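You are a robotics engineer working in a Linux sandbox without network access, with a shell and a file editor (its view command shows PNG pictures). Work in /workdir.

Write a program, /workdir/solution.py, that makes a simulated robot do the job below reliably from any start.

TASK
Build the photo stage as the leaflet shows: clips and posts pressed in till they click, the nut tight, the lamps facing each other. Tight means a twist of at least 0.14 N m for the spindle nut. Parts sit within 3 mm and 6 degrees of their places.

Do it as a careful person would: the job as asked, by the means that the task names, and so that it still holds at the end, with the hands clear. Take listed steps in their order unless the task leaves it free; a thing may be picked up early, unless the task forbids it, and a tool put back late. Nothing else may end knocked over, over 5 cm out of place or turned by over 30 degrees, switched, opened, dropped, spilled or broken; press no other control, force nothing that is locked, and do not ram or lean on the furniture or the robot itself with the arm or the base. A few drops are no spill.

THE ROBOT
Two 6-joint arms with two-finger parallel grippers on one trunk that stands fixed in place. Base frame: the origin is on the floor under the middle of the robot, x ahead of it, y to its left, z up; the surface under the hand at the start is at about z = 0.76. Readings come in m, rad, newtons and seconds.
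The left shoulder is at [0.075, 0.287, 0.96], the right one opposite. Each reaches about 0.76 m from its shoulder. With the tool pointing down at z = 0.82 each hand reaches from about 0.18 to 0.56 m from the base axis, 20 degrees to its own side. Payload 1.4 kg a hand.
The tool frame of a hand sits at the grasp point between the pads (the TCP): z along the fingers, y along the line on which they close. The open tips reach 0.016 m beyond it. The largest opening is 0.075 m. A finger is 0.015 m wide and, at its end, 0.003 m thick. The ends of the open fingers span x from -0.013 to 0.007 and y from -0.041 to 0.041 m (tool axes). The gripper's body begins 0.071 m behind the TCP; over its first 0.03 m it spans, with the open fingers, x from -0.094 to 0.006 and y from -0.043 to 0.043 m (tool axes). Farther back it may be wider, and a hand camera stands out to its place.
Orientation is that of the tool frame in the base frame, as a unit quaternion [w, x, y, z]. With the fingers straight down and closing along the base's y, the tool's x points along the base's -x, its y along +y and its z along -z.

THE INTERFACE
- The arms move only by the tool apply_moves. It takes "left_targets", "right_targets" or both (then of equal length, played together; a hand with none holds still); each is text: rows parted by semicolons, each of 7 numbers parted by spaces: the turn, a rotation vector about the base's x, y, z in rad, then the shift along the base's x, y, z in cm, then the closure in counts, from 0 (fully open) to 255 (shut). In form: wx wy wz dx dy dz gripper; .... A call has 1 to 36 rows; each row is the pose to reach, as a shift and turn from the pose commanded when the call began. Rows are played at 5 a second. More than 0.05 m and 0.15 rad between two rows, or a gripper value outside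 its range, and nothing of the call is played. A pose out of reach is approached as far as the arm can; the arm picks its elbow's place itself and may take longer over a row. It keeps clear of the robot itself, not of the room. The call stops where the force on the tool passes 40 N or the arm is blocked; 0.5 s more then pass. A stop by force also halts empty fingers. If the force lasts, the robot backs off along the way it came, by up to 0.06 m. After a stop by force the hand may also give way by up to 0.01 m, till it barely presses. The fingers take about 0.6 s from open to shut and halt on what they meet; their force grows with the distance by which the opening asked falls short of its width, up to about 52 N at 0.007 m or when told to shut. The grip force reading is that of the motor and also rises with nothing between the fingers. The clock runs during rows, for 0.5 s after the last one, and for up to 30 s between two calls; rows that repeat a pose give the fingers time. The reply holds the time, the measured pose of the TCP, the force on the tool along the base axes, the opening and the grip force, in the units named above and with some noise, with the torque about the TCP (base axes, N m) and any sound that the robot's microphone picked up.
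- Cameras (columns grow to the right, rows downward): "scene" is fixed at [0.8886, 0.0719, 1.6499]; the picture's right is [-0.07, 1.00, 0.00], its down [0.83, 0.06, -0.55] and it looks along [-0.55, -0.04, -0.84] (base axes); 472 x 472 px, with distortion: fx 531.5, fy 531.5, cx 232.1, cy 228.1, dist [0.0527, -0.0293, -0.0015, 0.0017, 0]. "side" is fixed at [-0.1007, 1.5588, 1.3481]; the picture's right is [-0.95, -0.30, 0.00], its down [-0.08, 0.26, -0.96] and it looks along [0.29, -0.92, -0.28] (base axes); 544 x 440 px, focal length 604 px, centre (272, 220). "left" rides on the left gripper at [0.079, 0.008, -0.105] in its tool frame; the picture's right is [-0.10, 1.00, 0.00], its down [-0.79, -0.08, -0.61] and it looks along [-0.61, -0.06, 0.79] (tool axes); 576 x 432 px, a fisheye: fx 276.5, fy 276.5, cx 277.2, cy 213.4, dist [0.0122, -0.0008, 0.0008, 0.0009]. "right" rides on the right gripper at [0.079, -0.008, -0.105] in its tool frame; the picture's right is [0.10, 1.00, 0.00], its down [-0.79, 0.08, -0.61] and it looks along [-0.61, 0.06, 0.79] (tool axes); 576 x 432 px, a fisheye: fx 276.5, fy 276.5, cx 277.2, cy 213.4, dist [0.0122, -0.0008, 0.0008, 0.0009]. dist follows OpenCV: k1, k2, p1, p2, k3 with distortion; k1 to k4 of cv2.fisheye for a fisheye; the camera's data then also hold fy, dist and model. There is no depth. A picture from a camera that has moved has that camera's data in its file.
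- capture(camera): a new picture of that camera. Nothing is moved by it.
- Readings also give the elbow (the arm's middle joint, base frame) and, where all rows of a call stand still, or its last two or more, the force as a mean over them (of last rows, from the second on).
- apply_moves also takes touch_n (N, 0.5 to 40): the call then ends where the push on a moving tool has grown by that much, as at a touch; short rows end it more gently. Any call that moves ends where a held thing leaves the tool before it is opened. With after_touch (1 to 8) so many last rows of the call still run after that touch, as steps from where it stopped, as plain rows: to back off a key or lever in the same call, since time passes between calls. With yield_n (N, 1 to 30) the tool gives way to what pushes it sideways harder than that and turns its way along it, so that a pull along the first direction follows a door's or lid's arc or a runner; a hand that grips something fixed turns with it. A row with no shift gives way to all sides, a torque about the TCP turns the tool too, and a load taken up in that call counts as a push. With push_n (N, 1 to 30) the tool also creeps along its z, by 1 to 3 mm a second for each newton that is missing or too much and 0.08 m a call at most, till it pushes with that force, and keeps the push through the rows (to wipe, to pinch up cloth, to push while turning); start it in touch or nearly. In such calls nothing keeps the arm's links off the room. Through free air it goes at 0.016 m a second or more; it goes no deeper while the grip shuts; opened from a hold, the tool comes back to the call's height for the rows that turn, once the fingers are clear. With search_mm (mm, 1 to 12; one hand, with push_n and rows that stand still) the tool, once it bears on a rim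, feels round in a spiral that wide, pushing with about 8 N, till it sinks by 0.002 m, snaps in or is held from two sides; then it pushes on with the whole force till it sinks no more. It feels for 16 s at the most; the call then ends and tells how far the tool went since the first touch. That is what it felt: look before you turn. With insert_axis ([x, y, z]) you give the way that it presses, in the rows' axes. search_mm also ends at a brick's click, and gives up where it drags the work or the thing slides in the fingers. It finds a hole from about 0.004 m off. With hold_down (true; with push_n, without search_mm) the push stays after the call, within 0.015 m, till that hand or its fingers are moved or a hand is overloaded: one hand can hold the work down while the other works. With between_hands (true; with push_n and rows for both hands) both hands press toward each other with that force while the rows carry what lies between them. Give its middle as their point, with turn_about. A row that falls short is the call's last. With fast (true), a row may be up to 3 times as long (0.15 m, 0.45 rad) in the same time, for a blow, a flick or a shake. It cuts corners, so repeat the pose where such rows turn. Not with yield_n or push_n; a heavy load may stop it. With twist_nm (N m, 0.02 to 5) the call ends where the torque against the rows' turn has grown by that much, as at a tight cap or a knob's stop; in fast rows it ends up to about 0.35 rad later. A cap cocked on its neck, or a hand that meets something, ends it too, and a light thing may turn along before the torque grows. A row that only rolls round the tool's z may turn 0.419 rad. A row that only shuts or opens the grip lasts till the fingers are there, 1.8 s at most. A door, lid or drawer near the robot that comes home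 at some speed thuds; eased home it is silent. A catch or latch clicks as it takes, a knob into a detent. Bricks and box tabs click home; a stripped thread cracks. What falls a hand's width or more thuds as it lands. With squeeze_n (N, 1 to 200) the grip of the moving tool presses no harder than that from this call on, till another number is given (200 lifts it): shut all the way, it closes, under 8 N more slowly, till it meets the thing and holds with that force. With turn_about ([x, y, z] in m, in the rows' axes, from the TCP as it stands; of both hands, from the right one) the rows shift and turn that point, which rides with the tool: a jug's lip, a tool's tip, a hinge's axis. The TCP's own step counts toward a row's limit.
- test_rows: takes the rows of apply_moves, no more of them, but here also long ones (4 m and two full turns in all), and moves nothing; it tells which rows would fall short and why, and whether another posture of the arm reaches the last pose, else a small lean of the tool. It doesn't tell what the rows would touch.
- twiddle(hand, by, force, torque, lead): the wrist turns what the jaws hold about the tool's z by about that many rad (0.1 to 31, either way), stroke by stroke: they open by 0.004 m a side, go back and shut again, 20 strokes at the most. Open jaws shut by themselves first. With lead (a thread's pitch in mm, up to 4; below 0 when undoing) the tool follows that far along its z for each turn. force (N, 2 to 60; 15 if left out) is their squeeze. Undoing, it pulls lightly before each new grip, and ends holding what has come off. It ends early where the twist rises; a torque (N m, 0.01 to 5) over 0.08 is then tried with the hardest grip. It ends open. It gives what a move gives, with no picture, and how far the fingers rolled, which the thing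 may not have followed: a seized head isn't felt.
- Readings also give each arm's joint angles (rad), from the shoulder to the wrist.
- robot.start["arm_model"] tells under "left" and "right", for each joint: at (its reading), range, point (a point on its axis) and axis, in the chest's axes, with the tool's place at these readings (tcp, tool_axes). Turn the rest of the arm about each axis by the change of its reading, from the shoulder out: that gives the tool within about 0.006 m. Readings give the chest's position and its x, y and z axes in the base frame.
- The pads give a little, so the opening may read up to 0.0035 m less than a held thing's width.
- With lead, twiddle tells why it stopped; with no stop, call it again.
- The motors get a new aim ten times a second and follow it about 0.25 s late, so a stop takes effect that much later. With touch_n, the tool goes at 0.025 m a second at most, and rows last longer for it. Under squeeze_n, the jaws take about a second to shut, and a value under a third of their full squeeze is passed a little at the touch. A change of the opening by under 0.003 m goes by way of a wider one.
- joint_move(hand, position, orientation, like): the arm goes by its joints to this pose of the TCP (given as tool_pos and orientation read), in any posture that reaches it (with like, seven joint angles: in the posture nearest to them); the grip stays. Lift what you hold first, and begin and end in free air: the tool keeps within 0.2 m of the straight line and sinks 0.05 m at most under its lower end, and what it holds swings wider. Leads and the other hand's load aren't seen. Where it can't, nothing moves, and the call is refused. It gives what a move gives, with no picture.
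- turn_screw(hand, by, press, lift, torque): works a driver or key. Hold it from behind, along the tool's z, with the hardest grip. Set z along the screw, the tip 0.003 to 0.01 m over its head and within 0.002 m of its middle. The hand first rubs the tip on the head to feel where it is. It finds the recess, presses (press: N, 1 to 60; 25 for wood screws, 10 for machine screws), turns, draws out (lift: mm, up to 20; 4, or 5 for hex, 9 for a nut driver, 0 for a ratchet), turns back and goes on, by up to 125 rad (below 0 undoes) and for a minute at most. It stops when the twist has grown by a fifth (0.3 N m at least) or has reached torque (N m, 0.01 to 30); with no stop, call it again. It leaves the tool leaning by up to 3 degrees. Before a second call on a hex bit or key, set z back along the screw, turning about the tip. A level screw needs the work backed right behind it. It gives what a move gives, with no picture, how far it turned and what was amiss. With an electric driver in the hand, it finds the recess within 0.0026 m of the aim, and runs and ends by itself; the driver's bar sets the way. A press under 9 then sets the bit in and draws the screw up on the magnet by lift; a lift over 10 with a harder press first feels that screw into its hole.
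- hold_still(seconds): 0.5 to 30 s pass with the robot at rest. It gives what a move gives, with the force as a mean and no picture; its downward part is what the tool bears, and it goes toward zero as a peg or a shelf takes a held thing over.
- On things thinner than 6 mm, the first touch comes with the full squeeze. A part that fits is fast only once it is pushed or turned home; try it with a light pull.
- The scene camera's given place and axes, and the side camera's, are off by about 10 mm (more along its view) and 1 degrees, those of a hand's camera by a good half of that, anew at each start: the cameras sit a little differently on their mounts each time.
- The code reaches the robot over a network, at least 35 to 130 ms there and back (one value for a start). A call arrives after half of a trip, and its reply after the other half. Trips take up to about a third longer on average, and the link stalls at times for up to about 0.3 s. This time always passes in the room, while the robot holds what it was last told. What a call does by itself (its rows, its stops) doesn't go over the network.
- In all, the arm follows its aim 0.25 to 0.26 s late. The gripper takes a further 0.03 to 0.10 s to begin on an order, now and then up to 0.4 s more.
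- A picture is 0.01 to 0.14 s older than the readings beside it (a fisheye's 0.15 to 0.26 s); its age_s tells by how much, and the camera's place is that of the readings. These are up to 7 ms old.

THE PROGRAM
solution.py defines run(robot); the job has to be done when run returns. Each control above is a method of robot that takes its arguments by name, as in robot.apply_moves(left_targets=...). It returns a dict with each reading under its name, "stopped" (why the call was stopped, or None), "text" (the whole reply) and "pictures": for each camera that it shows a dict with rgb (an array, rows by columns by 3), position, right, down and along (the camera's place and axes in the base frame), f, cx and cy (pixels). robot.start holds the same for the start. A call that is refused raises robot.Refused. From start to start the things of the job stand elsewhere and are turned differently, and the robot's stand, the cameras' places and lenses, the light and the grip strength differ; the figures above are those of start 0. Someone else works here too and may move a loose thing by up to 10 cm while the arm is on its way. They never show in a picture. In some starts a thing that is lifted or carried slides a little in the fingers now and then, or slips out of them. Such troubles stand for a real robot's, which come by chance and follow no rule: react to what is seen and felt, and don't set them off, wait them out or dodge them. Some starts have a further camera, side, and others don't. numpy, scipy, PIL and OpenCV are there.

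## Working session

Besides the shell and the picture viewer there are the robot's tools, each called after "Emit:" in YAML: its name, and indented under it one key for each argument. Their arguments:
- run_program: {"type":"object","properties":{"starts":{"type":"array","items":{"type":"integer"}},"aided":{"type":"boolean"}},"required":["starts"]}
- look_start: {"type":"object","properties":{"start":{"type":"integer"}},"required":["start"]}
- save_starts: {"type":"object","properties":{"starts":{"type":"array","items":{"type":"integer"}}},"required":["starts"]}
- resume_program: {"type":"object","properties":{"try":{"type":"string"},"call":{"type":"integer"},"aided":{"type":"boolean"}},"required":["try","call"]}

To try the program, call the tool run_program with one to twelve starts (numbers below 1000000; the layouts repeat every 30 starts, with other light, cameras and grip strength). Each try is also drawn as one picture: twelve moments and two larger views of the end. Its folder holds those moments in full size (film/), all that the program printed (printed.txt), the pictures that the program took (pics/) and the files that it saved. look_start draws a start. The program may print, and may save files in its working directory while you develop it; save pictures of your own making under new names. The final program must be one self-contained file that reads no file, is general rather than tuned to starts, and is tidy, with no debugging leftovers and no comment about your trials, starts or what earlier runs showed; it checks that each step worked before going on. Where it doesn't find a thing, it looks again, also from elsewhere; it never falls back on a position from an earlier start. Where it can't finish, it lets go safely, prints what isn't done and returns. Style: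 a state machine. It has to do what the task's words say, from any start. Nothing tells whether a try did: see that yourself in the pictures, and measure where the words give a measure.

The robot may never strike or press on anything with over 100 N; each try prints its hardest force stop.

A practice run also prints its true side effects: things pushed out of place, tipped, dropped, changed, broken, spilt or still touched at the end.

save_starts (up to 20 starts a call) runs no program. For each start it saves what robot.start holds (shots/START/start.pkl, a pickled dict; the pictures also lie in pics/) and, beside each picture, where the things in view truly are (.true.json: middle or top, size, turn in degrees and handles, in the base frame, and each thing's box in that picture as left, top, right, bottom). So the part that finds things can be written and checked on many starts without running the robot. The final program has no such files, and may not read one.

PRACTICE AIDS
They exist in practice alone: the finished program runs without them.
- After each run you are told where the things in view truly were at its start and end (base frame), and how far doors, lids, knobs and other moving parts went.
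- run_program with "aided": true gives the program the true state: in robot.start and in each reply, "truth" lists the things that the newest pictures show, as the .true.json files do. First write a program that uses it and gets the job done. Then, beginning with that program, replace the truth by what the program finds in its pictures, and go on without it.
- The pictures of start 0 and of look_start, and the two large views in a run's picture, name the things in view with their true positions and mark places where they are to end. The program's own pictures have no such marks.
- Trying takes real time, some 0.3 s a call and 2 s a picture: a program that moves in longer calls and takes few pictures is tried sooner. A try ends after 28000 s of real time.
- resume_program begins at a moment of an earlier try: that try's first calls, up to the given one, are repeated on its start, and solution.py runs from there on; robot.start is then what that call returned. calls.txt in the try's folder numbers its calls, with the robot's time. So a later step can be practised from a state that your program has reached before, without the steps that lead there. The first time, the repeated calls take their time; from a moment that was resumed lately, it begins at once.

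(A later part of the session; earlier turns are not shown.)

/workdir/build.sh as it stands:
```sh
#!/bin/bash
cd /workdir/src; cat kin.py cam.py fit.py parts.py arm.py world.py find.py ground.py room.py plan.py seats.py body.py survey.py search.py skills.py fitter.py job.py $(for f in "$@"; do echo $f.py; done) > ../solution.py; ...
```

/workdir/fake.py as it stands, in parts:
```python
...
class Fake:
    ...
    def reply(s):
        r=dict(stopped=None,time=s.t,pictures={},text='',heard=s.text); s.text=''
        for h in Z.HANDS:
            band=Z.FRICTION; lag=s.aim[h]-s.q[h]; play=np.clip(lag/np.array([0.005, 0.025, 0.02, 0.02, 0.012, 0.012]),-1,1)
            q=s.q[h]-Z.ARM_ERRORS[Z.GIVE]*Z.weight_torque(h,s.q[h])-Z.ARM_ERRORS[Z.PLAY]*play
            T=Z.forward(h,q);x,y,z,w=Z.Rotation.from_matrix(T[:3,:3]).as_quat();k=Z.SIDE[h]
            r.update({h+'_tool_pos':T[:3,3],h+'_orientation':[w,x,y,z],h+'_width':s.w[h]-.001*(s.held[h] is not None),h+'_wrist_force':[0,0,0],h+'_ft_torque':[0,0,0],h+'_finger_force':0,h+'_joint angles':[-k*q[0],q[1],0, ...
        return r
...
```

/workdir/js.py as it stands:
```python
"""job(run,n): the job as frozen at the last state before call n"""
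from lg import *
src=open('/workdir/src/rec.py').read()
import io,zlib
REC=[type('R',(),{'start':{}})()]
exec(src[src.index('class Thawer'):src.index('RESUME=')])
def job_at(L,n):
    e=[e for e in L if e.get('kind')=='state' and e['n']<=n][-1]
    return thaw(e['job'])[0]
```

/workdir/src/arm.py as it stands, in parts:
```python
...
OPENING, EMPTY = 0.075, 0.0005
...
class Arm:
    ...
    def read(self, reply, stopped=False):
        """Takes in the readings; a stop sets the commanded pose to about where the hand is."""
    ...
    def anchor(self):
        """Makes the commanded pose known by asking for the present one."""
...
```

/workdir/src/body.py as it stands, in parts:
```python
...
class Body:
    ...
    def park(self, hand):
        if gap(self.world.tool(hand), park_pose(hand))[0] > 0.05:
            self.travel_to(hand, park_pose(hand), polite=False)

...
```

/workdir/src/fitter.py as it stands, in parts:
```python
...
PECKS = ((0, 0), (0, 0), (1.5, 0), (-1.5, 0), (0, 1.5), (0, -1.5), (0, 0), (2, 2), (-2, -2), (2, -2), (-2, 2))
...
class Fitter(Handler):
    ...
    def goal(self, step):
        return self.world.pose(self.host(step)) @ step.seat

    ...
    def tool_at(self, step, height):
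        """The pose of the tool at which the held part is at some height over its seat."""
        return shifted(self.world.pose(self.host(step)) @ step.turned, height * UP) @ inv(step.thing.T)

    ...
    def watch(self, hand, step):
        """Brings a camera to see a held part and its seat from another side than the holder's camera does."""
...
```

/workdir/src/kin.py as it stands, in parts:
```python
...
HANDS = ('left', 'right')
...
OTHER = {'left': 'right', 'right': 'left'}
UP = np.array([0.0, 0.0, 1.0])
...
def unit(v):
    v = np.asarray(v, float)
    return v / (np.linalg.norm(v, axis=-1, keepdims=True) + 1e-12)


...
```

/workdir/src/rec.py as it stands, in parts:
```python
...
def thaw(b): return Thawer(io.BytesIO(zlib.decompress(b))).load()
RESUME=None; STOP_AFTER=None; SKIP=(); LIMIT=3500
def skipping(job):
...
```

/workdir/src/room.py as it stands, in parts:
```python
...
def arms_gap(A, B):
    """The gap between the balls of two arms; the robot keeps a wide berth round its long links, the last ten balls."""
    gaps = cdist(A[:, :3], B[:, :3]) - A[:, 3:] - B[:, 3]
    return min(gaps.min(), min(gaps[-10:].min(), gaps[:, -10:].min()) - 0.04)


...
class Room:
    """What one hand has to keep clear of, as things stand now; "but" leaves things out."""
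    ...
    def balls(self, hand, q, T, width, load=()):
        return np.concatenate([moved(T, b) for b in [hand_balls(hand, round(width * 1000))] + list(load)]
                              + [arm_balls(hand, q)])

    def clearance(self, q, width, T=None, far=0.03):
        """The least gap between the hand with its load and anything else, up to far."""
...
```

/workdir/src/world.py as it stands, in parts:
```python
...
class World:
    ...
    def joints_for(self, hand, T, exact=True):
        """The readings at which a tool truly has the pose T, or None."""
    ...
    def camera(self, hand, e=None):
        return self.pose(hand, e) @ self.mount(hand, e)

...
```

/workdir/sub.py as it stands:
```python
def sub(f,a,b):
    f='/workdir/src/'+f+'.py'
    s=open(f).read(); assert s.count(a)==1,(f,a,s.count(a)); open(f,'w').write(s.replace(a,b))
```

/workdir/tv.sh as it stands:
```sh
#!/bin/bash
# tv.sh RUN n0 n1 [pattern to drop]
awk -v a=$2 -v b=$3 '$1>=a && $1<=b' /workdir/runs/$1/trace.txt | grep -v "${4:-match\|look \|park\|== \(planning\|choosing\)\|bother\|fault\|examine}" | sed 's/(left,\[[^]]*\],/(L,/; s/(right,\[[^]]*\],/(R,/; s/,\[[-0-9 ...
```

```bash
cd /workdir; cat src/fit.py
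```

```text
# ---------------------------------------------------------------- shapes and their outlines

# name: (usual colour, direction in colour space that tells it from an unknown ground)
PAINTS = {
    'white': ((215, 208, 195), (1, 1, 1)), 'black': ((12, 10, 8), (-1, -1, -1)),
    'finger': ((38, 34, 30), (-1, -1, -1)), 'plate': ((85, 82, 80), None),
    'steel': ((140, 135, 128), None), 'slate': ((55, 56, 62), None), 'wood': ((170, 125, 75), None),
    'yellow': ((190, 155, 20), (1, 1, -2)), 'brass': ((150, 115, 40), (1, 0.6, -1.6)),
    'red': ((175, 35, 25), (2, -1, -1)), 'orange': ((215, 100, 20), (1, -0.2, -0.8)),
    'blue': ((40, 75, 160), (-1, -0.3, 1.3)), 'green': ((30, 95, 35), (-1, 2, -1)),
    'lens': ((150, 125, 75), None), 'board': ((105, 103, 98), None), 'bore': ((90, 70, 30), None),
}
# name: (lowest hue, highest hue, least saturation)
TINTS = {'yellow': (39, 60, 0.5), 'brass': (33, 54, 0.35), 'wood': (24, 43, 0.28), 'orange': (15, 35, 0.62),
         'red': (-10, 14, 0.48), 'blue': (200, 240, 0.24), 'green': (90, 150, 0.33)}
PAINT_NAMES = list(PAINTS)
PAINT_RGB = np.array([p[0] for p in PAINTS.values()], float)
BORE = PAINT_NAMES.index('bore')
PAINT_AXIS = unit([p[1] or (0, 0, 0) for p in PAINTS.values()])


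class Hull:
    """A convex solid; lengths are given in mm."""

    def __init__(self, paint, corners, edges=()):
        self.paint = PAINT_NAMES.index(paint)
        self.corners = np.array(corners, float) / 1000
        self.planes = np.unique(ConvexHull(self.corners).equations.round(7), axis=0)
        self.edges = np.array(edges, int).reshape(-1, 2)
        self.middle = (self.corners.min(0) + self.corners.max(0)) / 2
        self.size = np.linalg.norm(self.corners - self.middle, axis=1).max()
        self.thick = np.ptp(self.corners, axis=0).min() > 0.0005

    def hit(self, o, d):
        n, off = self.planes[:, :3], self.planes[:, 3]
        slope = n @ d.T + 1e-14
        t = -(n @ o + off)[:, None] / slope
        enter = np.where(slope < 0, t, -np.inf)
        near, far = enter.max(0), np.where(slope >= 0, t, np.inf).min(0)
        return np.where((near < far) & (near > 0), near, np.inf), n[enter.argmax(0)]

    def lines(self, eye, step):
        return segments(self.corners[self.edges[:, 0]], self.corners[self.edges[:, 1]], step)

    def depth(self, P):
        return (self.planes[:, :3] @ P.reshape(-1, 3).T + self.planes[:, 3:]).max(0).reshape(P.shape[:-1])


class Disc:
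    """An upright cylinder; lengths are given in mm."""

    def __init__(self, paint, r, z0, z1, at=(0, 0)):
        self.paint = PAINT_NAMES.index(paint)
        self.r, self.z0, self.z1, self.at = r / 1000, z0 / 1000, z1 / 1000, np.array(at) / 1000
        self.middle = np.r_[self.at, (self.z0 + self.z1) / 2]
        self.size = np.hypot(self.r, (self.z1 - self.z0) / 2)
        self.thick = self.z1 - self.z0 > 0.0005

    def hit(self, o, d):
        c = o[:2] - self.at
        a, b = (d[:, :2] ** 2).sum(1) + 1e-12, d[:, :2] @ c
        disc = b * b - a * (c @ c - self.r ** 2)
        root = np.sqrt(np.maximum(disc, 0))
        dz = np.where(np.abs(d[:, 2]) < 1e-12, 1e-12, d[:, 2])
        t0, t1 = (self.z0 - o[2]) / dz, (self.z1 - o[2]) / dz
        wall, cap = (-b - root) / a, np.minimum(t0, t1)
        near, far = np.maximum(wall, cap), np.minimum((-b + root) / a, np.maximum(t0, t1))
        n = np.zeros_like(d)
        n[:, :2] = (c + d[:, :2] * near[:, None]) / self.r * (wall > cap)[:, None]
        n[:, 2] = -np.sign(dz) * (wall <= cap)
        return np.where((disc > 0) & (near < far) & (near > 0), near, np.inf), n

    def lines(self, eye, step):
        a = np.linspace(0, 2 * np.pi, max(12, int(2 * np.pi * self.r / step)), endpoint=False)
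        ring, along = np.c_[np.cos(a), np.sin(a), 0 * a], np.c_[-np.sin(a), np.cos(a), 0 * a]
        top, c, drop = np.r_[self.at, self.z1], eye[:2] - self.at, (self.z1 - self.z0) * UP
        out = [np.hstack([ring * self.r + top, along])]
        if self.thick:
            out.append(np.hstack([ring * self.r + top - drop, along]))
        if self.thick and np.linalg.norm(c) > self.r:
            b = np.arctan2(c[1], c[0]) + np.array([-1, 1]) * np.arccos(self.r / np.linalg.norm(c))
            ends = top + self.r * np.c_[np.cos(b), np.sin(b), 0 * b]
            out.append(segments(ends - drop, ends, step))
        return np.concatenate(out)

    def depth(self, P):
        side = np.linalg.norm(P[..., :2] - self.at, axis=-1) - self.r
        return np.maximum(side, np.maximum(self.z0 - P[..., 2], P[..., 2] - self.z1))


def segments(A, B, step):
    """Points with their directions, six numbers a row, along the lines from A to B."""
    lengths = np.linalg.norm(B - A, axis=1)
    n = (lengths / step + 0.3).astype(int)
    k = np.repeat(np.arange(len(n)), n)
    s = (np.arange(len(k)) - (np.cumsum(n) - n)[k] + 1.0) / (n[k] + 1)
    return np.hstack([A[k] + s[:, None] * (B - A)[k], ((B - A) / lengths[:, None])[k]])


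def box(paint, xs, ys, zs, drawn=True):
    corners = [(x, y, z) for z in zs for y in ys for x in xs]
    edges = [(a, a + k) for a in range(8) for k in (1, 2, 4) if not a & k]
    thin = [k for k, v in zip((1, 2, 4), (xs, ys, zs)) if abs(v[1] - v[0]) < 1]
    edges = [(a, b) for a, b in edges if all(a & b & k for k in thin)]
    return Hull(paint, corners, edges if drawn else ())


def prism(paint, profile, xs):
    """A convex profile in y and z, drawn out along x."""
    n = len(profile)
    edges = [(i + k, (i + 1) % n + k) for i in range(n) for k in (0, n)] + [(i, i + n) for i in range(n)]
    return Hull(paint, [(x, y, z) for x in xs for y, z in profile], edges)


def skin(solids):
    """Points along the edges of a shape."""
    P = [s.lines(np.array([1.0, 0, 0]), 0.006)[:, :3] for s in solids if s.thick]
    return np.concatenate(P + [s.corners for s in solids if isinstance(s, Hull)])


def cast(bodies, eye, rays):
    """Distance, paint, normal and body of what the rays meet first; a body is (solids, pose)."""
    n = len(rays)
    dist, paint, normal, which = np.full(n, np.inf), np.full(n, -1), np.zeros((n, 3)), np.full(n, -1)
    for i, (solids, T) in enumerate(bodies):
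        o = (eye - T[:3, 3]) @ T[:3, :3]
        c = np.array([s.middle for s in solids]) - o
        within = (c @ T[:3, :3].T @ rays.T) ** 2 > ((c * c).sum(1) - [s.size ** 2 for s in solids])[:, None]
        for s, near in zip(solids, map(np.flatnonzero, within)):
            if len(near):
                t, nrm = s.hit(o, rays[near] @ T[:3, :3])
                first = t < dist[near]
                k = near[first]
                dist[k], paint[k], normal[k], which[k] = t[first], s.paint, nrm[first] @ T[:3, :3].T, i
    return dist, paint, normal, which


class Outline:
    """Points on the edges of a shape that a camera sees, and the colour step to be expected at each."""

    def __init__(self, view, cam, solids, T, others=(), spacing=2.5, limit=420):
        eye = apply(inv(T), cam[:3, 3])
        step = spacing * max(np.linalg.norm(eye - solids[0].middle), 0.06) / view.f[0]
        self.P, self.D = np.hsplit(np.concatenate([s.lines(eye, step) for s in solids]), 2)
        self.axis = np.zeros_like(self.P)
        self.weight, self.side = np.ones(len(self.P)), np.zeros(len(self.P))
        self.view, self.cam, self.paint = view, cam, PAINT_NAMES[solids[0].paint]
        self.keep(view.inside(self.at(T)[0], 5))
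        if not len(self.P):
            return
        uv, n = self.at(T)
        reach = np.linalg.norm(self.P - eye, axis=1)
        offsets = np.array([-0.4, 0.4, -2.5, 2.5])[:, None, None]
        rays = view.bearing((uv + offsets * n).reshape(-1, 2)) @ cam[:3, :3].T
        dist, paint, normal, which = (v.reshape((4, len(uv)) + v.shape[1:])
                                      for v in cast([(solids, T)] + list(others), cam[:3, 3], rays))
        seen = (dist[:2].min(0) > reach - 0.0045) & (which[:2] == 0).any(0)
        seen &= ~((which[2:] > 0) & (dist[2:] < reach - 0.002)).any(0)
        turn = (normal[0] * normal[1]).sum(1)
        with np.errstate(invalid='ignore'):
            crease = (paint[0] == paint[1]) & ((turn < 0.6) | (np.abs(dist[0] - dist[1]) > 0.005) & (turn < 0.9))
        a, b = paint[0], paint[1]
        both = (a >= 0) & (b >= 0)
        contrast = PAINT_RGB[b] - PAINT_RGB[a]
        lone = PAINT_AXIS[b] * (b >= 0)[:, None] - PAINT_AXIS[a] * (a >= 0)[:, None]
        sure = both & (np.linalg.norm(contrast, axis=1) > 110)
        vague = (a == BORE) | (b == BORE)
        self.axis = np.where(sure[:, None], unit(contrast), unit(lone)) * ~vague[:, None]
        self.weight = np.where(crease | vague, 0.4, 1.0)
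        if self.paint in TINTS:
            self.side = np.diff(1.0 * (paint[2:] == solids[0].paint), axis=0)[0] * ~vague
        self.keep(seen & (crease | (a != b)))
        if len(self.P) > limit:
            self.keep(np.linspace(0, len(self.P) - 1, limit).astype(int))

    def keep(self, k):
        self.P, self.D, self.axis, self.weight, self.side = (v[k] for v in (self.P, self.D, self.axis, self.weight, self.side))

    def at(self, T):
        """Pixels and picture normals of the points."""
        M = inv(self.cam) @ T
        uv = self.view.lens(apply(M, self.P))
        d = unit(self.view.lens(apply(M, self.P + 1e-4 * self.D)) - uv)
        return uv, np.c_[-d[:, 1], d[:, 0]]

    def slopes(self, T):
        """Pixel shifts for a turn about the shape's origin and for a shift."""
        lever, into = self.P @ T[:3, :3].T, inv(self.cam)
        moves = np.concatenate([np.cross(np.eye(3)[:, None], lever), np.repeat(np.eye(3)[:, None], len(lever), 1)])
        at = lever + T[:3, 3]
        return (self.view.lens(apply(into, at + 1e-5 * moves)) - self.view.lens(apply(into, at))).transpose(1, 2, 0) / 1e-5

    def strength(self, g):
        """How well colour gradients (..., point, colour) agree with the expected steps."""
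        along = np.einsum('...pc,pc->...p', g, self.axis.astype(g.dtype))
        return np.where(self.axis.any(1), along, 0.8 * np.sqrt(np.einsum('...c,...c->...', g, g)))

    def filling(self, at, n):
        """How well the shape's colour lies within the points (..., point, pixel) and not beyond them, up to 1."""
        if not self.side.any():
            return 0.0
        inner, outer = (self.view.sample(at + k * n, tint(self.view, self.paint)) for k in (2.5, -2.5))
        return (inner - outer) @ self.side / np.abs(self.side).sum()


@functools.lru_cache(8)
def tint(view, paint):
    """How much each pixel is of a paint's colour, from 0 to 1."""
    hue, sat, level = cv2.split(cv2.cvtColor(cv2.GaussianBlur(colours(view), (0, 0), 0.7) / 255, cv2.COLOR_RGB2HSV))
    if paint in TINTS:
        low, high, least = TINTS[paint]
        off = np.abs(hue - (low + high) / 2)
        parts = ((high - low) / 2 - np.minimum(off, 360 - off)) / 5 + 0.5, (sat - least) / 0.15 + 0.5, level / 0.08 - 1
    else:
        level /= np.percentile(level[::3, ::3], 98)
        parts = {'white': ((0.38 - sat) / 0.1, (level - 0.62) / 0.15),
                 'grey': ((0.45 - sat) / 0.12, (0.95 - level) / 0.15)}[paint]
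    return np.prod(np.clip(parts, 0, 1), axis=0)


def edge_score(s):
    return np.maximum(s / (np.abs(s) + 0.05), -0.2)


def sweep(line, T, cov, tries=2500):
    """The pose within the spread at which the outline lies best on the picture's edges, and its score."""
    few = copy.copy(line)
    few.keep(np.linspace(0, len(line.P) - 1, min(len(line.P), 140)).astype(int))
    uv, n = few.at(T)
    J = few.slopes(T)
    w, V = np.linalg.eigh(cov)
    root = V * np.sqrt(np.maximum(w, 0))
    A = J @ root
    w, V = np.linalg.eigh(np.einsum('nia,nib->ab', A, A) / len(uv))
    pixels, V = np.sqrt(np.maximum(w[::-1][:4], 1e-9)), V[:, ::-1][:, :4]
    pitch = 1.3
    while np.prod(2 * np.floor(2.5 * pixels / pitch) + 1) > tries:
        pitch *= 1.08
    axes = [np.arange(-k, k + 1) * pitch / p for p, k in zip(pixels, np.floor(2.5 * pixels / pitch))]
    grid = np.stack(np.meshgrid(*axes), -1).reshape(-1, 4)
    steps = grid @ (root @ V).T
    at, n = (uv + (steps @ J.reshape(-1, 6).T).reshape(len(steps), -1, 2)).astype(np.float32), n.astype(np.float32)
    gx, gy = (line.view.sample(at, g) * np.repeat(k[:, None], 3, 1) for g, k in zip(gradients(line.view), n.T))
    score = edge_score(few.strength(gx + gy)) @ few.weight / few.weight.sum()
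    score += 0.7 * few.filling(at, n)
    best = np.argmax(score - 0.006 * (grid ** 2).sum(1))
    return nudged(T, steps[best]), score[best]


def find_edges(line, T, reach):
    """Along each normal: the offset of the nearest fitting edge, and its strength."""
    uv, n = line.at(T)
    t = np.arange(-reach - 2.0, reach + 2.01, 0.5)
    at = uv + t[:, None, None] * n
    side = np.c_[n[:, 1], -n[:, 0]] * 0.8
    profile = sum(line.view.sample(at + k * side) for k in (-1, 0, 1)) / 3
    g = (profile[3:-1] - profile[1:-3]) * 0.34 + (profile[4:] - profile[:-4]) * 0.33
    s = line.strength(g) / (functools.reduce(np.maximum, profile.T).mean(1) + 20)
    t = t[2:-2]
    peak = (s[1:-1] >= s[:-2]) & (s[1:-1] > s[2:])
    k = 1 + np.argmax(np.where(peak, s[1:-1], 0) * np.exp(-0.5 * (t[1:-1, None] / (0.7 * reach)) ** 2), axis=0)
    i = np.arange(len(uv))
    a, b, c = s[k - 1, i], s[k, i], s[k + 1, i]
    found = peak[k - 1, i] & (b > 0.012)
    return t[k] + np.clip(0.25 * (a - c) / np.minimum(a - 2 * b + c, -1e-9), -0.5, 0.5), b * found


class Match:
    """A fitted pose, the information that the picture gave on it, and how well the outline is borne out."""

    def __init__(self, T, info=None, quality=0.0, count=0, score=0.0, line=None):
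        self.T, self.quality, self.count, self.score, self.line = T, quality, count, score, line
        self.info = np.zeros((6, 6)) if info is None else info
        self.pull = np.zeros(6)


def fit(view, cam, solids, T0, cov, others=(), start=None, search=True, outline=Outline):
    """Fits a shape's outline to a picture, beginning at T0 with the spread cov."""
    T = T0 if start is None else start
    prior = np.linalg.inv(cov + 1e-12 * np.eye(6))
    line = outline(view, cam, solids, T, others)
    if len(line.P) < 10:
        return Match(T)
    if search:
        T = sweep(line, T, cov)[0]
    for i, reach in enumerate((4, 3, 3, 2, 2, 2)):
        if i in (0, 3):
            line = outline(view, cam, solids, T, others)
            if len(line.P) < 10:
                return Match(T)
        d, s = find_edges(line, T, reach)
        J = np.einsum('ni,nia->na', line.at(T)[1], line.slopes(T))
        base = line.weight * np.minimum(s / 0.08, 1) / 0.35 ** 2 / np.sqrt(max(1, len(d) / 12))
        e, away = np.zeros(6), offset(T, T0)
        for _ in range(5):
            w = base / (1 + ((d - J @ e) / (0.3 * reach)) ** 2) ** 2
            info = (J * w[:, None]).T @ J
            e = np.linalg.solve(info + prior, J.T @ (w * d) - prior @ away)
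        T = nudged(T, e)
    left = d - J @ e
    good = (s > 0.02) & (np.abs(left) < 1.0)
    match = Match(T, info, good @ line.weight / line.weight.sum(), int(good.sum()),
                  (edge_score(s) * np.exp(-0.5 * (left / 0.8) ** 2)) @ line.weight / line.weight.sum(), line)
    match.score += 0.7 * line.filling(*line.at(T))
    match.pull = J.T @ (w * left) + info @ offset(T, T0)
    return match
```

```bash
cd /workdir; cat > ed.py <<'EOF'
from sub import sub
# hand model, arms' gap
sub('room',"""    balls += [(x, y, -81, 12.5) for x in""","""    balls += [(-83, s * (width / 2 + 9), -62, 15) for s in (-1, 1)]
    balls += [(x, y, -81, 12.5) for x in""")
sub('room','''the robot keeps a wide berth round its long links, the last ten balls."""''','''the robot keeps a wide berth round its links, the last twelve balls."""''')
sub('room',"min(gaps[-10:].min(), gaps[:, -10:].min()) - 0.04)","min(gaps[-12:].min(), gaps[:, -12:].min()) - 0.042)")
# anchor
sub('arm',"""        self.grip, self.aim, self.heard, self.mate = 0, None, [], None
""","""        self.grip, self.aim, self.heard, self.mate = 0, None, [], None
        self.adrift, self.crowded = True, False
""")
sub('arm','''        """Takes in the readings; a stop sets the commanded pose to about where the hand is."""''','''        """Takes in the readings; after a stop the commanded pose is only known to be near the hand."""''')
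sub('arm',"""        if stopped:
            self.aim = self.q
""","""        if stopped:
            self.aim, self.adrift = self.q, True
""")
sub('arm',"""            return
        self.aim = self.q
        self.take_in(reply, bool(reply['stopped']))

    def take_in(self, reply, stopped):
        self.heard += [reply['heard']] if reply.get('heard') else []
        self.read(reply, stopped)
        self.mate.read(reply, stopped)
""","""            return
        self.aim, self.adrift = self.q, False
        self.take_in(reply)

    def take_in(self, reply):
        \"\"\"Takes in the reply to a move; tells whether that ran to its end.\"\"\"
        short = [str(reply[key]) for key in reply if 'out of reach' in key]
        self.crowded |= any('other arm' in why for why in short)
        self.heard += [reply['heard']] if reply.get('heard') else []
        self.read(reply, reply['stopped'] or short)
        self.mate.read(reply, reply['stopped'])
        return not (reply['stopped'] or short)
""")
sub('arm',"""        self.grip = self.grip if grip is None else grip
        steps, last""","""        if self.adrift:
            self.anchor()
        self.grip = self.grip if grip is None else grip
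        steps, last""")
sub('arm',"""            self.take_in(reply, bool(reply['stopped']))
            if reply['stopped'] or any('out of reach' in key for key in reply):
                self.anchor()
                self.mate.anchor()
                return False
""","""            if not self.take_in(reply):
                self.anchor()
                return False
""")
sub('arm',"def read(self, reply, stopped=False):","def read(self, reply, stopped):")
sub('rec',"[a.read(robot.start) for","[a.read(robot.start,False) for")
sub('job',"""        for arm in self.arms.values():
            arm.anchor()
        for hand in HANDS:
            self.calibrate_mount""","""        for hand in HANDS:
            self.calibrate_mount""")
# watch
sub('fitter',"""    def watch(self, hand, step):
        \"\"\"Brings a camera to see a held part and its seat from another side than the holder's camera does.\"\"\"
        world, holder, thing = self.world, OTHER[hand], step.thing
        point = self.goal(step)[:3, 3] + step.entry * UP
        room, own = Room(world, hand), unit(world.camera(holder)[:3, 3] - point)
""","""    def watch(self, hand, step, berth):
        \"\"\"Brings a camera to see a held part and its seat from another side than the holder's camera does,
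        and a berth away from where the holder is going; tells whether it could.\"\"\"
        world, holder, thing = self.world, OTHER[hand], step.thing
        point, home = self.goal(step)[:3, 3] + step.entry * UP, self.tool_at(step, 0)
        room, own = Room(world, hand), unit(world.camera(holder)[:3, 3] - point)
        passage = np.concatenate([room.other, room.balls(holder, self.joints_for(holder, home), home, self.grasp.opening)])
""")
sub('fitter',"""0.1 * np.abs(q - self.arms[hand].q).sum(), q, eye))
        best = None
        for cost, q, eye in sorted(views, key=lambda view: view[0])[:400]:
            if best and cost > best[0]:
                break
            if room.clearance(q, OPENING, far=0.035) > 0.03:
""","""0.1 * np.abs(q - self.arms[hand].q).sum(), q, T, eye))
        best = None
        for cost, q, T, eye in sorted(views, key=lambda view: view[0])[:400]:
            if best and cost > best[0]:
                break
            if room.clearance(q, OPENING, T, 0.035) > 0.03 and arms_gap(room.balls(hand, q, T, OPENING), passage) > berth:
""")
sub('fitter',"""OPENING, self.berth) is None:
            return False
""","""OPENING, self.berth) is None:
            self.park(hand)
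            return False
""")
sub('fitter',"""        hands = [hand] + [OTHER[hand]] * self.watch(OTHER[hand], step)
        misses = 0
        for attempt, aside in enumerate(PECKS):
            if attempt""","""        hands, misses = [], 0
        for attempt, aside in enumerate(PECKS):
            if arm.crowded or not hands:
                hands = [hand] + [OTHER[hand]] * self.watch(OTHER[hand], step, 0.015 + 0.04 * attempt)
                arm.crowded = False
            if attempt""")
sub('fitter',"""< 0.004 and step.fix != 'screw':
                world.note""","""< 0.004 and step.fix != 'screw' and not arm.crowded:
                world.note""")
EOF
python ed.py; ./build.sh rec; sed -i 's/a.read(\(.*\) else a.reply)/a.read(\1 else a.reply,False)/' w6.py; ./py w6.py 2>&1 | cut -c1-250 | sed 's/F \[.*| /| /' | grep -v "nut\|014_start1[69]"; W=190 ./tv.sh 015_start15 501 560 'park\|== \(planning\|choosing\)\|bother\|fault\|examine\|match base\|push\|dip'
```

```text
014_start13 442 left 0.007368 w36 | stand 10 at [-85.  37. -81.] r12 w[206. 249. 794.]; board -2 at [-83. -27. -62.] r15; clip 1 at [ -6. -18.  16.] r0
014_start13 1248 right 0.006241 w60 | lamp 7 at [-18. -30.   3.] r0
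014_start13 1269 right 0.007381 w59 | lamp 6 at [ -6. -30.  16.] r0
014_start13 1280 right 0.01724 w60 | lamp 5 at [-13. -30.  -3.] r0
014_start13 1320 right 0.00505 w59 | board -1 at [-83.  39. -62.] r15; lamp 6 at [-18. -30.   3.] r0
014_start24 1018 left 0.006431 w61 | base 7 at [-80. -58. -70.] r0; board -2 at [-83. -40. -62.] r15; platter 24 at [ -57.  -39. -157.] r36; lamp 6 at [ -4.  30. -18.] r0
014_start24 1030 left 0.005182 w60 | base 9 at [-80. -57. -70.] r0; board -2 at [-83.  39. -62.] r15; lamp 5 at [ 6. 30. 16.] r0
014_start24 1176 left 0.01682 w23 | blue 5 at [  6. -12.  16.] r0
015_start10 618 left 0.01591 w59 | stand 12 at [  86.    8. -114.] r22 w[213.  78. 919.]; board 24 at [  6. -32.  16.] r0; plinth 21 at [-83.  39. -62.] r15; post -4 at [-83. -39. -62.] r15 top [-92. -34. -51.
015_start10 627 left 0.01536 w60 | stand 12 at [  86.    8. -114.] r22 w[216.  80. 919.]; board 25 at [  6. -33.  16.] r0; plinth 20 at [-83.  39. -62.] r15; post -4 at [-83. -39. -62.] r15 top [-89. -34. -
015_start10 685 left 0.01702 w60 | stand 13 at [  86.    8. -114.] r22 w[215.  81. 920.]; board 25 at [  6. -33.  16.] r0; plinth 22 at [-83.  39. -62.] r15; post -4 at [-83. -39. -62.] r15 top [-90. -37. -
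015_start10 694 left 0.01508 w59 | stand 11 at [  86.    8. -114.] r22 w[215.  80. 918.]; board 24 at [  6. -32.  16.] r0; plinth 21 at [-83.  38. -62.] r15; post -4 at [-83. -38. -62.] r15 top [-90. -34. -
015_start10 712 left 0.01504 w60 | stand 12 at [  86.    8. -114.] r22 w[217.  79. 919.]; base 24 at [-23. -36.  -3.] r0; board 25 at [  6. -33.  16.] r0; plinth 21 at [-83.  39. -62.] r15; post -4 at [-83.
015_start13 464 left 0.008141 w37 | base 10 at [-41. -37. -37.] r0; board 0 at [-83.  27. -62.] r15; clip 5 at [-10. -18.   3.] r0
015_start13 473 left 0.01185 w37 | base 10 at [-41. -37. -37.] r0; board 1 at [-83. -27. -62.] r15; clip 6 at [-13. -18.   8.] r0; backdrop 23 at [ -23.   -9. -191.] r36
015_start13 496 left 0.006809 w37 | base 11 at [-41. -37. -37.] r0; board 0 at [-83. -27. -62.] r15; clip 5 at [-13. -18.   8.] r0
015_start27 454 left 0.01008 w38 | board 3 at [-83. -28. -62.] r15; clip 2 at [ -6. -19.  16.] r0
015_start27 465 left 0.005269 w37 | board 2 at [-83. -28. -62.] r15; clip 2 at [-10. -19.  12.] r0
015_start7 466 left 0.01891 w37 | base 23 at [-41. -37. -37.] r0; board 1 at [-83. -27. -62.] r15; clip 6 at [-6. 18. 16.] r0; backdrop 5 at [ -20.   -4. -191.] r36
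015_start7 484 left 0.02576 w37 | base 21 at [-35. -40. -48.] r0; board 1 at [-83. -28. -62.] r15; clip 6 at [-18.  18.   3.] r0; backdrop 6 at [ -19.   -4. -190.] r36
015_start7 493 left 0.01854 w37 | base 24 at [-35. -40. -48.] r0; board 1 at [-83. -27. -62.] r15; clip 4 at [-13. -18.   8.] r0; backdrop 6 at [ -20.   -4. -191.] r36
015_start7 512 left 0.02258 w38 | base 24 at [-35. -41. -48.] r0; board 1 at [-83. -28. -62.] r15; clip 6 at [-10.  19.  12.] r0; backdrop 3 at [ -19.   -5. -190.] r36
015_start7 524 left 0.005358 w37 | base 22 at [-35. -40. -48.] r0; board 1 at [-83.  27. -62.] r15; clip 4 at [  6. -19.  16.] r0; backdrop 21 at [ -24.   -3. -195.] r36
501 1023 == finishing right clip 
501 1023 [501] plan ([0.404 0.1976 0.775 ],left post,None) -> Plan(Opt(left 0.32 w14 z[ 0.2589 -0.4627 -0.8479] at [ 0.4971 -0.0745 0.7678]), seat, Opt(left 0.15 w14 z[ 0.1432 0.51 -0.8482] 
501 1023 == taking left post 
501 1023 [501] way_to (R,0.0381,False) -> ([ 0.7343 0.9753 0.9104 0.8092 -0.4038 -0.6259],[ 0.7214 0.9647 0.9178 0.8129 -0.4003 -0.6192],[ 0.7001 0.9472 0.93 0.8189 -0.3945 -0.6083],[ 0.6706
502 1048 [502] way_to (L,0.075,True) -> ([-0.0124 0.5471 1.7591 0.823 -1.0329 -1.7031],[-0.0124 0.4941 1.7591 0.8761 -1.0329 -1.7031],[-0.0124 0.441 1.7591 0.9291 -1.0329 -1.7031],[-0.0124 0
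505 1054 look left pic 57
505 1054 match post q 0.92 n 135 s 0.63 [ 0.1 0.3 -0. ] [ 0.2 -0.6 -1.6]
505 1054 match post loose q 0.92 n 135 s 0.63 [ 0.1 0.3 -0.1] [ 0.2 -0.6 -1.6]
511 1064 [506] reach (left) -> 0.004024 | [-0. 0.2 -0. ] mm [ 93.3 -272.5 -8.1] strain [0.11 0. 0. 0. 0. 0. ]
513 1067 [511] close_on (post,left,Grasp) -> True width 12.6 of 14.0
513 1067 [501] grip (post,Opt(left 0.32 w14 z[ 0.2589 -0.4627 -0.8479] at [ 0.4971 -0.0745 0.7678])) -> True 
514 1069 [514] plan ([0.4039 0.1977 0.775 ],left post,Grasp) -> Plan(Opt(left 0.00 w14 z[ 0.2608 -0.4642 -0.8465] at [ 0.498 -0.0752 0.8121]), seat, Opt(left 0.15 w14 z[ 0.1425 0.5076 -0.849
514 1069 == seating left post 
514 1069 [514] way_to (L,0.0126,True) -> ([-0.6599 0.9306 0.9286 0.7778 -0.2028 -0.3072],[-0.6599 0.8776 0.9286 0.8308 -0.2028 -0.3072],[-0.6599 0.8245 0.9286 0.8838 -0.2028 -0.3072],[-0.659
519 1080 look left pic 58
519 1080 match post loose q 0.63 n 103 s 0.43 [ 5.4 -0.8 0.6] [0.6 0.4 1.5]
519 1080 match post loose q 0.41 n 32 s 0.26 [ 7. -1.7 0.4] [0.9 5.6 7.6]
519 1080 match post loose q 0.44 n 67 s 0.32 [-1.8 0.6 -2.4] [-1.3 2.7 6.1]
519 1080 match post loose q 0.54 n 86 s 0.40 [-11.5 5.1 -0.4] [ -3.5 -10.4 -1.1]
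519 1080 match post loose q 0.52 n 87 s 0.36 [10.6 -1.5 0.2] [ 2.8 8.5 -1.1]
519 1080 match post loose q 0.30 n 44 s 0.24 [ 1.5 1.3 -3.1] [0. 0.8 4.6]
519 1080 match post loose q 0.30 n 54 s 0.24 [ 3. 0.3 -3.2] [0.6 2.9 1.2]
519 1080 match post q 0.56 n 94 s 0.40 [2.9 0.2 0.3] [0.7 0.7 0.8]
519 1080 match post loose q 0.64 n 104 s 0.43 [ 5.3 -0.8 0.6] [0.6 0.4 1.5]
519 1080 [517] sight (left post,(left)) -> None | [ 1.6 -2. 0. ] mm [ 5. -3.7 52.5]
520 1083 [520] way_to (R,0.075,False) -> ([-0.6385 -0.1544 1.7082 1.1909 -0.0162 0.0899],[-0.6246 -0.1531 1.7171 1.1758 -0.0086 0.093 ],[-0.6018 -0.1509 1.7318 1.1509 0.0038 0.0982],[-0.5702
521 1091 [520] watch (right,left post) -> True 
524 1095 [521] aim_at (left post,(0,0),0.001) -> 0.0002963 | [-1.1 -2.3 0. ] mm [ 5.8 -3.8 26.2]
526 1096 look left pic 59
526 1096 match post loose q 0.53 n 99 s 0.35 [ 6.9 -0.7 0.9] [-0. 1.9 -1.7]
526 1096 match post loose q 0.30 n 27 s 0.19 [ 3. -1.1 -2.2] [0.5 2.6 3.6]
526 1096 match post loose q 0.49 n 74 s 0.32 [-4.5 1.8 0.5] [-2.1 -5.7 -1.8]
526 1096 match post loose q 0.52 n 99 s 0.34 [-4.2 1.9 0.4] [-2.5 -8.5 -2.3]
526 1096 match post loose q 0.44 n 80 s 0.28 [ 3.1 -0.2 -0.4] [ 0.7 3.6 -3. ]
526 1096 match post loose q 0.35 n 48 s 0.25 [ 1.9 0.9 -2.7] [ 0.8 7.1 -3. ]
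526 1096 match post loose q 0.30 n 57 s 0.22 [-1.9 1.1 -2.7] [0. 2.9 3.9]
526 1096 match post q 0.51 n 89 s 0.32 [1.6 0.8 0.5] [ 0.3 1.8 -2. ]
526 1096 match post loose q 0.54 n 102 s 0.35 [ 6.9 -0.7 0.9] [-0. 1.9 -1.7]
528 1098 look right pic 60
528 1098 match post loose q 0.87 n 41 s 0.63 [ 2.9 -0.9 0.2] [1.2 7.1 0.4]
528 1098 match post loose q 0.51 n 28 s 0.38 [-2.4 0.5 -0.6] [ 0.1 -2.2 -5. ]
528 1098 match post loose q 0.73 n 35 s 0.50 [1. 0.3 1.4] [-0.4 0.5 3.2]
528 1098 match post loose q 0.79 n 44 s 0.58 [-2.1 -0.3 -1.1] [-0.4 -1.1 -1.6]
528 1098 match post loose q 0.95 n 35 s 0.66 [ 2.4 -0.3 0.2] [-0.8 4.8 1.4]
528 1098 match post loose q 0.73 n 37 s 0.58 [-3.8 1.3 0.6] [-3. 1.3 1.5]
528 1098 match post loose q 0.81 n 44 s 0.63 [ 0.5 0.7 -1. ] [-2.9 4. -3.6]
528 1098 match post q 0.96 n 38 s 0.64 [ 0.7 -0.3 0.1] [-0.4 2.9 0.4]
528 1098 match post loose q 0.87 n 41 s 0.63 [ 3. -0.9 0.2] [1.2 7.1 0.4]
528 1098 [524] sight (left post,(left,right)) -> None | [ 0.8 -1.9 0. ] mm [ 6.7 -1.1 25.4]
533 1105 [528] aim_at (left post,(0,0),0.0004) -> 0.000343 | [ 0.4 -1.5 0. ] mm [ 5.5 -3.4 25.3]
534 1108 [533] land (left post,(0,0)) -> None | [ 1.4 0.5 -0. ] mm [-0.2 -0.3 12.4]
536 1114 [534] enter (left post) -> False | [ 1.7 0.5 -0. ] mm [ 0.7 -0.3 12.8]
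541 1120 [538] aim_at (left post,(0,0),0.001) -> 0.0006795 | [-0. -1.9 0. ] mm [ 5.5 -3.6 24.7]
543 1121 look left pic 61
543 1121 match post loose q 0.56 n 101 s 0.36 [ 6.8 -1.4 0.4] [-0.2 0.9 -0.3]
543 1121 match post loose q 0.45 n 30 s 0.28 [-0.2 -0.3 -2.2] [0.9 3.7 0.7]
543 1121 match post loose q 0.36 n 45 s 0.25 [1.1 0.2 2.2] [0.6 2.4 1.9]
543 1121 match post loose q 0.63 n 118 s 0.37 [-1.6 0.7 -0.1] [-2. -7.4 -4.5]
543 1121 match post loose q 0.48 n 73 s 0.32 [ 4.7 -0.3 -0.3] [ 1. 6.3 -2.5]
543 1121 match post loose q 0.46 n 61 s 0.28 [ 2.8 0.4 -1.3] [ 0.7 6.9 -4.2]
543 1121 match post loose q 0.29 n 50 s 0.22 [-2. 0.3 -1.2] [ 0.6 -0.5 0.2]
543 1121 match post q 0.53 n 94 s 0.34 [ 2.7 -0.4 0.3] [ 0.3 1.1 -1.2]
543 1121 match post loose q 0.56 n 101 s 0.36 [ 6.7 -1.3 0.4] [-0.2 1. -0.3]
545 1123 look right pic 62
545 1123 match post loose q 0.79 n 30 s 0.56 [ 2.1 -1.1 0.1] [1.7 6.5 2. ]
545 1123 match post loose q 0.48 n 25 s 0.36 [-3.5 0.2 -1.7] [ 0.9 -3.7 -5.2]
545 1123 match post loose q 0.61 n 26 s 0.45 [ 1.5 -0.7 -0.2] [0.6 0.5 3.3]
545 1123 match post loose q 0.68 n 33 s 0.50 [-4.6 0.4 -0.9] [-0.6 -4.1 0.6]
545 1123 match post loose q 0.78 n 31 s 0.50 [ 3.4 -0.4 0.3] [-0.2 4.8 0.8]
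545 1123 match post loose q 0.49 n 27 s 0.39 [-1.3 -0.4 2.4] [ 0.2 1.1 -6.2]
545 1123 match post loose q 0.55 n 33 s 0.39 [ 1.9 -0. 0.7] [-0.3 5.5 -3.9]
545 1123 match post q 0.69 n 28 s 0.49 [-0.1 0.1 0. ] [-1. -0.2 1.3]
545 1123 match post loose q 0.79 n 30 s 0.56 [ 1.9 -1.1 0. ] [1.8 6.5 2. ]
545 1123 [541] sight (left post,(left,right)) -> None | [ 2.7 -2.3 0. ] mm [ 5.9 -2.1 24.4]
549 1130 [545] aim_at (left post,(0,0),0.0004) -> 0.000303 | [-0.7 -2.3 0. ] mm [ 7.1 -3.7 28.7]
550 1132 [549] land (left post,(0,0)) -> None | [ 0.4 0.4 -0. ] mm [-0.8 -0.2 11.9]
552 1138 [550] enter (left post) -> False | [ 0.7 0.3 -0. ] mm [ 1. 1.6 12.1]
557 1145 [554] aim_at (left post,(1.5,0),0.0004) -> 0.0004452 | [-0.8 -2.1 0. ] mm [ 7.3 -3.6 26.9]
558 1148 [557] land (left post,(1.5,0)) -> None | [ 0.3 0.2 -0. ] mm [ 0.6 -0.4 11.5]
560 1154 [558] enter (left post) -> False | [ 0.6 0.1 -0. ] mm [ 1.9 1. 12.2]
```

```bash
cd /workdir; grep -m3 "== taking" runs/015_start15/trace.txt | cut -c1-80; cp src/rec.py /tmp/rec_keep.py; sed -i "s/^RESUME=None; STOP_AFTER=None; SKIP=(); LIMIT=3500/RESUME=None; STOP_AFTER='right post'; SKIP=('bearing ring','platter','spindle nut','plinth','left clip','right clip'); LIMIT=420/" src/rec.py; ./build.sh rec; cp /tmp/rec_keep.py src/rec.py; (nice -n 15 ./py p1.py 'range(0,30)' > /tmp/p1_new.txt 2>&1 &)
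```

```text
75 158 == taking bearing ring wall 530 cpu 51 mem 238
122 268 == taking platter wall 760 cpu 57 mem 239
162 335 == taking spindle nut wall 943 cpu 64 mem 239
```

Emit:
run_program:
  starts: [15,21,23,7]
  aided: true

```text
start 15: the program ran to its end; ended at 317 s after 163 calls; force stops 0; side effects: none; picture: runs/016_start15/film.png
truly, at the start (base frame, m): stage base middle [0.442, 0.1, 0.795], turned -90.0 degrees; bearing ring middle [0.567, 0.291, 0.768], turned -10.0 degrees; white platter middle [0.257, 0.256, 0.774], turned -25.0 degrees; red plinth middle [0.292, -0.022, 0.782], turned -76.0 degrees; green backdrop middle [0.437, 0.393, 0.826], turned 0.0 degrees; lamp head middle [0.202, 0.118, 0.778], turned 1.0 degrees; orange filter middle [0.417, -0.161, 0.791], turned -90.0 degrees; lamp head middle [0.236, -0.189, 0.784], turned 96.0 degrees; blue filter middle [0.417, -0.097, 0.791], turned -90.0 degrees; spindle nut middle [0.257, -0.139, 0.772], turned -113.0 degrees; yellow card clip middle [0.56, -0.104, 0.772], turned 31.0 degrees; yellow card clip middle [0.58, -0.158, 0.777], turned -110.0 degrees; lamp post middle [0.494, -0.072, 0.811], turned -90.0 degrees; lamp post middle [0.494, -0.108, 0.811], turned -90.0 degrees; grey kit board middle [0.382, 0.1, 0.771], turned -90.0 degrees; cross screwdriver middle [0.554, -0.285, 0.771], turned 3.0 degrees
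truly, at the end (base frame, m): stage base middle [0.442, 0.1, 0.795], turned -90.0 degrees; bearing ring middle [0.567, 0.291, 0.768], turned -10.0 degrees; white platter middle [0.257, 0.256, 0.774], turned -25.0 degrees; red plinth middle [0.292, -0.022, 0.782], turned -76.0 degrees; green backdrop middle [0.437, 0.393, 0.826], turned 0.0 degrees; lamp head middle [0.202, 0.118, 0.778], turned 1.0 degrees; orange filter middle [0.417, -0.161, 0.791], turned -90.0 degrees; lamp head middle [0.236, -0.189, 0.784], turned 96.0 degrees; blue filter middle [0.417, -0.097, 0.791], turned -90.0 degrees; spindle nut middle [0.257, -0.139, 0.772], turned -113.0 degrees; yellow card clip middle [0.56, -0.104, 0.772], turned 31.0 degrees; yellow card clip middle [0.58, -0.158, 0.777], turned -110.0 degrees; lamp post middle [0.397, 0.2, 0.818], turned -1.0 degrees; lamp post middle [0.397, 0.0, 0.818], turned 85.0 degrees; grey kit board middle [0.382, 0.1, 0.771], turned -90.0 degrees; tip-end screw middle [0.589, 0.051, 0.767], turned -92.0 degrees
truly, parts that move: calliper slide slides from 0 (shut) to 100 (open) mm: -0 at the start, -0 to -0 on the way, -0 at the end
left post 223; right post 317; undone ['bearing ring', 'platter', 'spindle nut', 'plinth', 'left clip', 'right clip', 'right post', 'left lamp', 'right lamp', 'orange filter', 'blue filter', 'backdrop'] calls 163 t 317 wall 579

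start 21: the program ran to its end; ended at 311 s after 160 calls; force stops 0; side effects: none; picture: runs/016_start21/film.png
truly, at the start (base frame, m): stage base middle [0.492, 0.15, 0.795], turned -90.0 degrees; bearing ring middle [0.564, 0.392, 0.771], turned 179.0 degrees; white platter middle [0.387, 0.355, 0.774], turned -90.0 degrees; red plinth middle [0.342, 0.159, 0.782], turned 22.0 degrees; green backdrop middle [0.487, 0.443, 0.826], turned 0.0 degrees; lamp head middle [0.384, -0.068, 0.784], turned -18.0 degrees; orange filter middle [0.467, -0.111, 0.791], turned -90.0 degrees; lamp head middle [0.303, -0.114, 0.784], turned 46.0 degrees; blue filter middle [0.467, -0.047, 0.791], turned -90.0 degrees; spindle nut middle [0.312, 0.236, 0.772], turned 141.0 degrees; yellow card clip middle [0.609, -0.132, 0.777], turned 29.0 degrees; yellow card clip middle [0.602, -0.027, 0.777], turned 23.0 degrees; lamp post middle [0.544, -0.022, 0.811], turned -90.0 degrees; lamp post middle [0.544, -0.058, 0.811], turned -90.0 degrees; grey kit board middle [0.432, 0.15, 0.771], turned -90.0 degrees; screw test block middle [0.58, -0.45, 0.77], turned -84.0 degrees
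truly, at the end (base frame, m): stage base middle [0.492, 0.15, 0.795], turned -90.0 degrees; bearing ring middle [0.564, 0.392, 0.771], turned 179.0 degrees; white platter middle [0.387, 0.355, 0.774], turned -90.0 degrees; red plinth middle [0.342, 0.159, 0.782], turned 22.0 degrees; green backdrop middle [0.487, 0.443, 0.826], turned 0.0 degrees; lamp head middle [0.384, -0.068, 0.784], turned -18.0 degrees; orange filter middle [0.467, -0.111, 0.791], turned -90.0 degrees; lamp head middle [0.303, -0.114, 0.784], turned 46.0 degrees; blue filter middle [0.467, -0.047, 0.791], turned -90.0 degrees; spindle nut middle [0.312, 0.236, 0.772], turned 141.0 degrees; yellow card clip middle [0.609, -0.132, 0.777], turned 29.0 degrees; yellow card clip middle [0.602, -0.027, 0.777], turned 23.0 degrees; lamp post middle [0.447, 0.25, 0.818], turned -13.0 degrees; lamp post middle [0.447, 0.05, 0.818], turned -28.0 degrees; grey kit board middle [0.432, 0.15, 0.771], turned -90.0 degrees; pry bar cover plate middle [0.641, 0.162, 0.768], turned -92.0 degrees
truly, parts that move: calliper slide slides from 0 (shut) to 100 (open) mm: -0 at the start, -0 to -0 on the way, -0 at the end
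left post 238; right post 311; undone ['bearing ring', 'platter', 'spindle nut', 'plinth', 'left clip', 'right clip', 'right post', 'left lamp', 'right lamp', 'orange filter', 'blue filter', 'backdrop'] calls 160 t 311 wall 550

start 23: the program ran to its end; ended at 472 s after 245 calls; force stops 0; side effects: none; picture: runs/016_start23/film.png
truly, at the start (base frame, m): stage base middle [0.442, 0.1, 0.795], turned -90.0 degrees; bearing ring middle [0.557, 0.338, 0.769], turned 9.0 degrees; white platter middle [0.242, 0.328, 0.774], turned 169.0 degrees; red plinth middle [0.398, -0.293, 0.776], turned -17.0 degrees; green backdrop middle [0.437, 0.393, 0.826], turned 0.0 degrees; lamp head middle [0.255, -0.188, 0.784], turned -10.0 degrees; orange filter middle [0.417, -0.161, 0.791], turned -90.0 degrees; lamp head middle [0.203, 0.0, 0.781], turned 87.0 degrees; blue filter middle [0.417, -0.097, 0.791], turned -90.0 degrees; spindle nut middle [0.254, 0.175, 0.772], turned -84.0 degrees; yellow card clip middle [0.566, 0.009, 0.777], turned -58.0 degrees; yellow card clip middle [0.558, -0.079, 0.777], turned -143.0 degrees; lamp post middle [0.494, -0.072, 0.811], turned -90.0 degrees; lamp post middle [0.494, -0.108, 0.811], turned -90.0 degrees; grey kit board middle [0.382, 0.1, 0.771], turned -90.0 degrees; cross screwdriver middle [0.554, -0.285, 0.771], turned 3.0 degrees
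truly, at the end (base frame, m): stage base middle [0.442, 0.1, 0.795], turned -90.0 degrees; bearing ring middle [0.557, 0.338, 0.769], turned 9.0 degrees; white platter middle [0.242, 0.328, 0.774], turned 169.0 degrees; red plinth middle [0.398, -0.293, 0.776], turned -17.0 degrees; green backdrop middle [0.437, 0.392, 0.826], turned 0.0 degrees; lamp head middle [0.255, -0.188, 0.784], turned -10.0 degrees; orange filter middle [0.417, -0.161, 0.791], turned -90.0 degrees; lamp head middle [0.203, 0.0, 0.781], turned 87.0 degrees; blue filter middle [0.417, -0.097, 0.791], turned -90.0 degrees; spindle nut middle [0.254, 0.175, 0.772], turned -84.0 degrees; yellow card clip middle [0.566, 0.009, 0.777], turned -58.0 degrees; yellow card clip middle [0.558, -0.079, 0.777], turned -143.0 degrees; lamp post middle [0.397, 0.2, 0.818], turned 16.0 degrees; lamp post middle [0.397, 0.0, 0.818], turned 74.0 degrees; grey kit board middle [0.382, 0.1, 0.771], turned -90.0 degrees; cross bit middle [0.59, 0.076, 0.766], turned -92.0 degrees
truly, parts that move: calliper slide slides from 0 (shut) to 100 (open) mm: -0 at the start, -0 to -0 on the way, -0 at the end
left post 245; right post: the right post has swung round in the fingers
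right post 472; undone ['bearing ring', 'platter', 'spindle nut', 'plinth', 'left clip', 'right clip', 'right post', 'left lamp', 'right lamp', 'orange filter', 'blue filter', 'backdrop'] calls 245 t 472 wall 855

start 7: the program ran to its end; ended at 341 s after 179 calls; force stops 0; side effects: none; picture: runs/016_start7/film.png
truly, at the start (base frame, m): stage base middle [0.442, 0.0, 0.795], turned -90.0 degrees; bearing ring middle [0.57, 0.188, 0.765], turned -75.0 degrees; white platter middle [0.26, 0.246, 0.774], turned -24.0 degrees; red plinth middle [0.243, -0.331, 0.781], turned 119.0 degrees; green backdrop middle [0.437, 0.293, 0.826], turned 0.0 degrees; lamp head middle [0.3, -0.074, 0.784], turned 27.0 degrees; orange filter middle [0.417, -0.261, 0.791], turned -90.0 degrees; lamp head middle [0.323, -0.366, 0.778], turned -144.0 degrees; blue filter middle [0.417, -0.197, 0.791], turned -90.0 degrees; spindle nut middle [0.236, -0.132, 0.772], turned 124.0 degrees; yellow card clip middle [0.572, -0.271, 0.777], turned 4.0 degrees; yellow card clip middle [0.589, -0.124, 0.777], turned 162.0 degrees; lamp post middle [0.494, -0.172, 0.811], turned -90.0 degrees; lamp post middle [0.494, -0.208, 0.811], turned -90.0 degrees; grey kit board middle [0.382, 0.0, 0.771], turned -90.0 degrees; cross screwdriver middle [0.554, -0.385, 0.771], turned 3.0 degrees
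truly, at the end (base frame, m): stage base middle [0.442, 0.0, 0.795], turned -90.0 degrees; bearing ring middle [0.57, 0.188, 0.765], turned -75.0 degrees; white platter middle [0.26, 0.246, 0.774], turned -24.0 degrees; red plinth middle [0.243, -0.331, 0.781], turned 119.0 degrees; green backdrop middle [0.437, 0.293, 0.826], turned 0.0 degrees; lamp head middle [0.3, -0.074, 0.784], turned 27.0 degrees; orange filter middle [0.417, -0.261, 0.791], turned -90.0 degrees; lamp head middle [0.323, -0.366, 0.778], turned -144.0 degrees; blue filter middle [0.417, -0.197, 0.791], turned -90.0 degrees; spindle nut middle [0.236, -0.132, 0.772], turned 124.0 degrees; yellow card clip middle [0.572, -0.271, 0.777], turned 4.0 degrees; yellow card clip middle [0.589, -0.124, 0.777], turned 162.0 degrees; lamp post middle [0.397, 0.1, 0.818], turned -121.0 degrees; lamp post middle [0.397, -0.1, 0.818], turned -54.0 degrees; grey kit board middle [0.382, 0.0, 0.771], turned -90.0 degrees; cross bit middle [0.59, -0.024, 0.766], turned -92.0 degrees
truly, parts that move: calliper slide slides from 0 (shut) to 100 (open) mm: -0 at the start, -0 to -0 on the way, -0 at the end
left post 236; right post 341; undone ['bearing ring', 'platter', 'spindle nut', 'plinth', 'left clip', 'right clip', 'right post', 'left lamp', 'right lamp', 'orange filter', 'blue filter', 'backdrop'] calls 179 t 341 wall 615
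```

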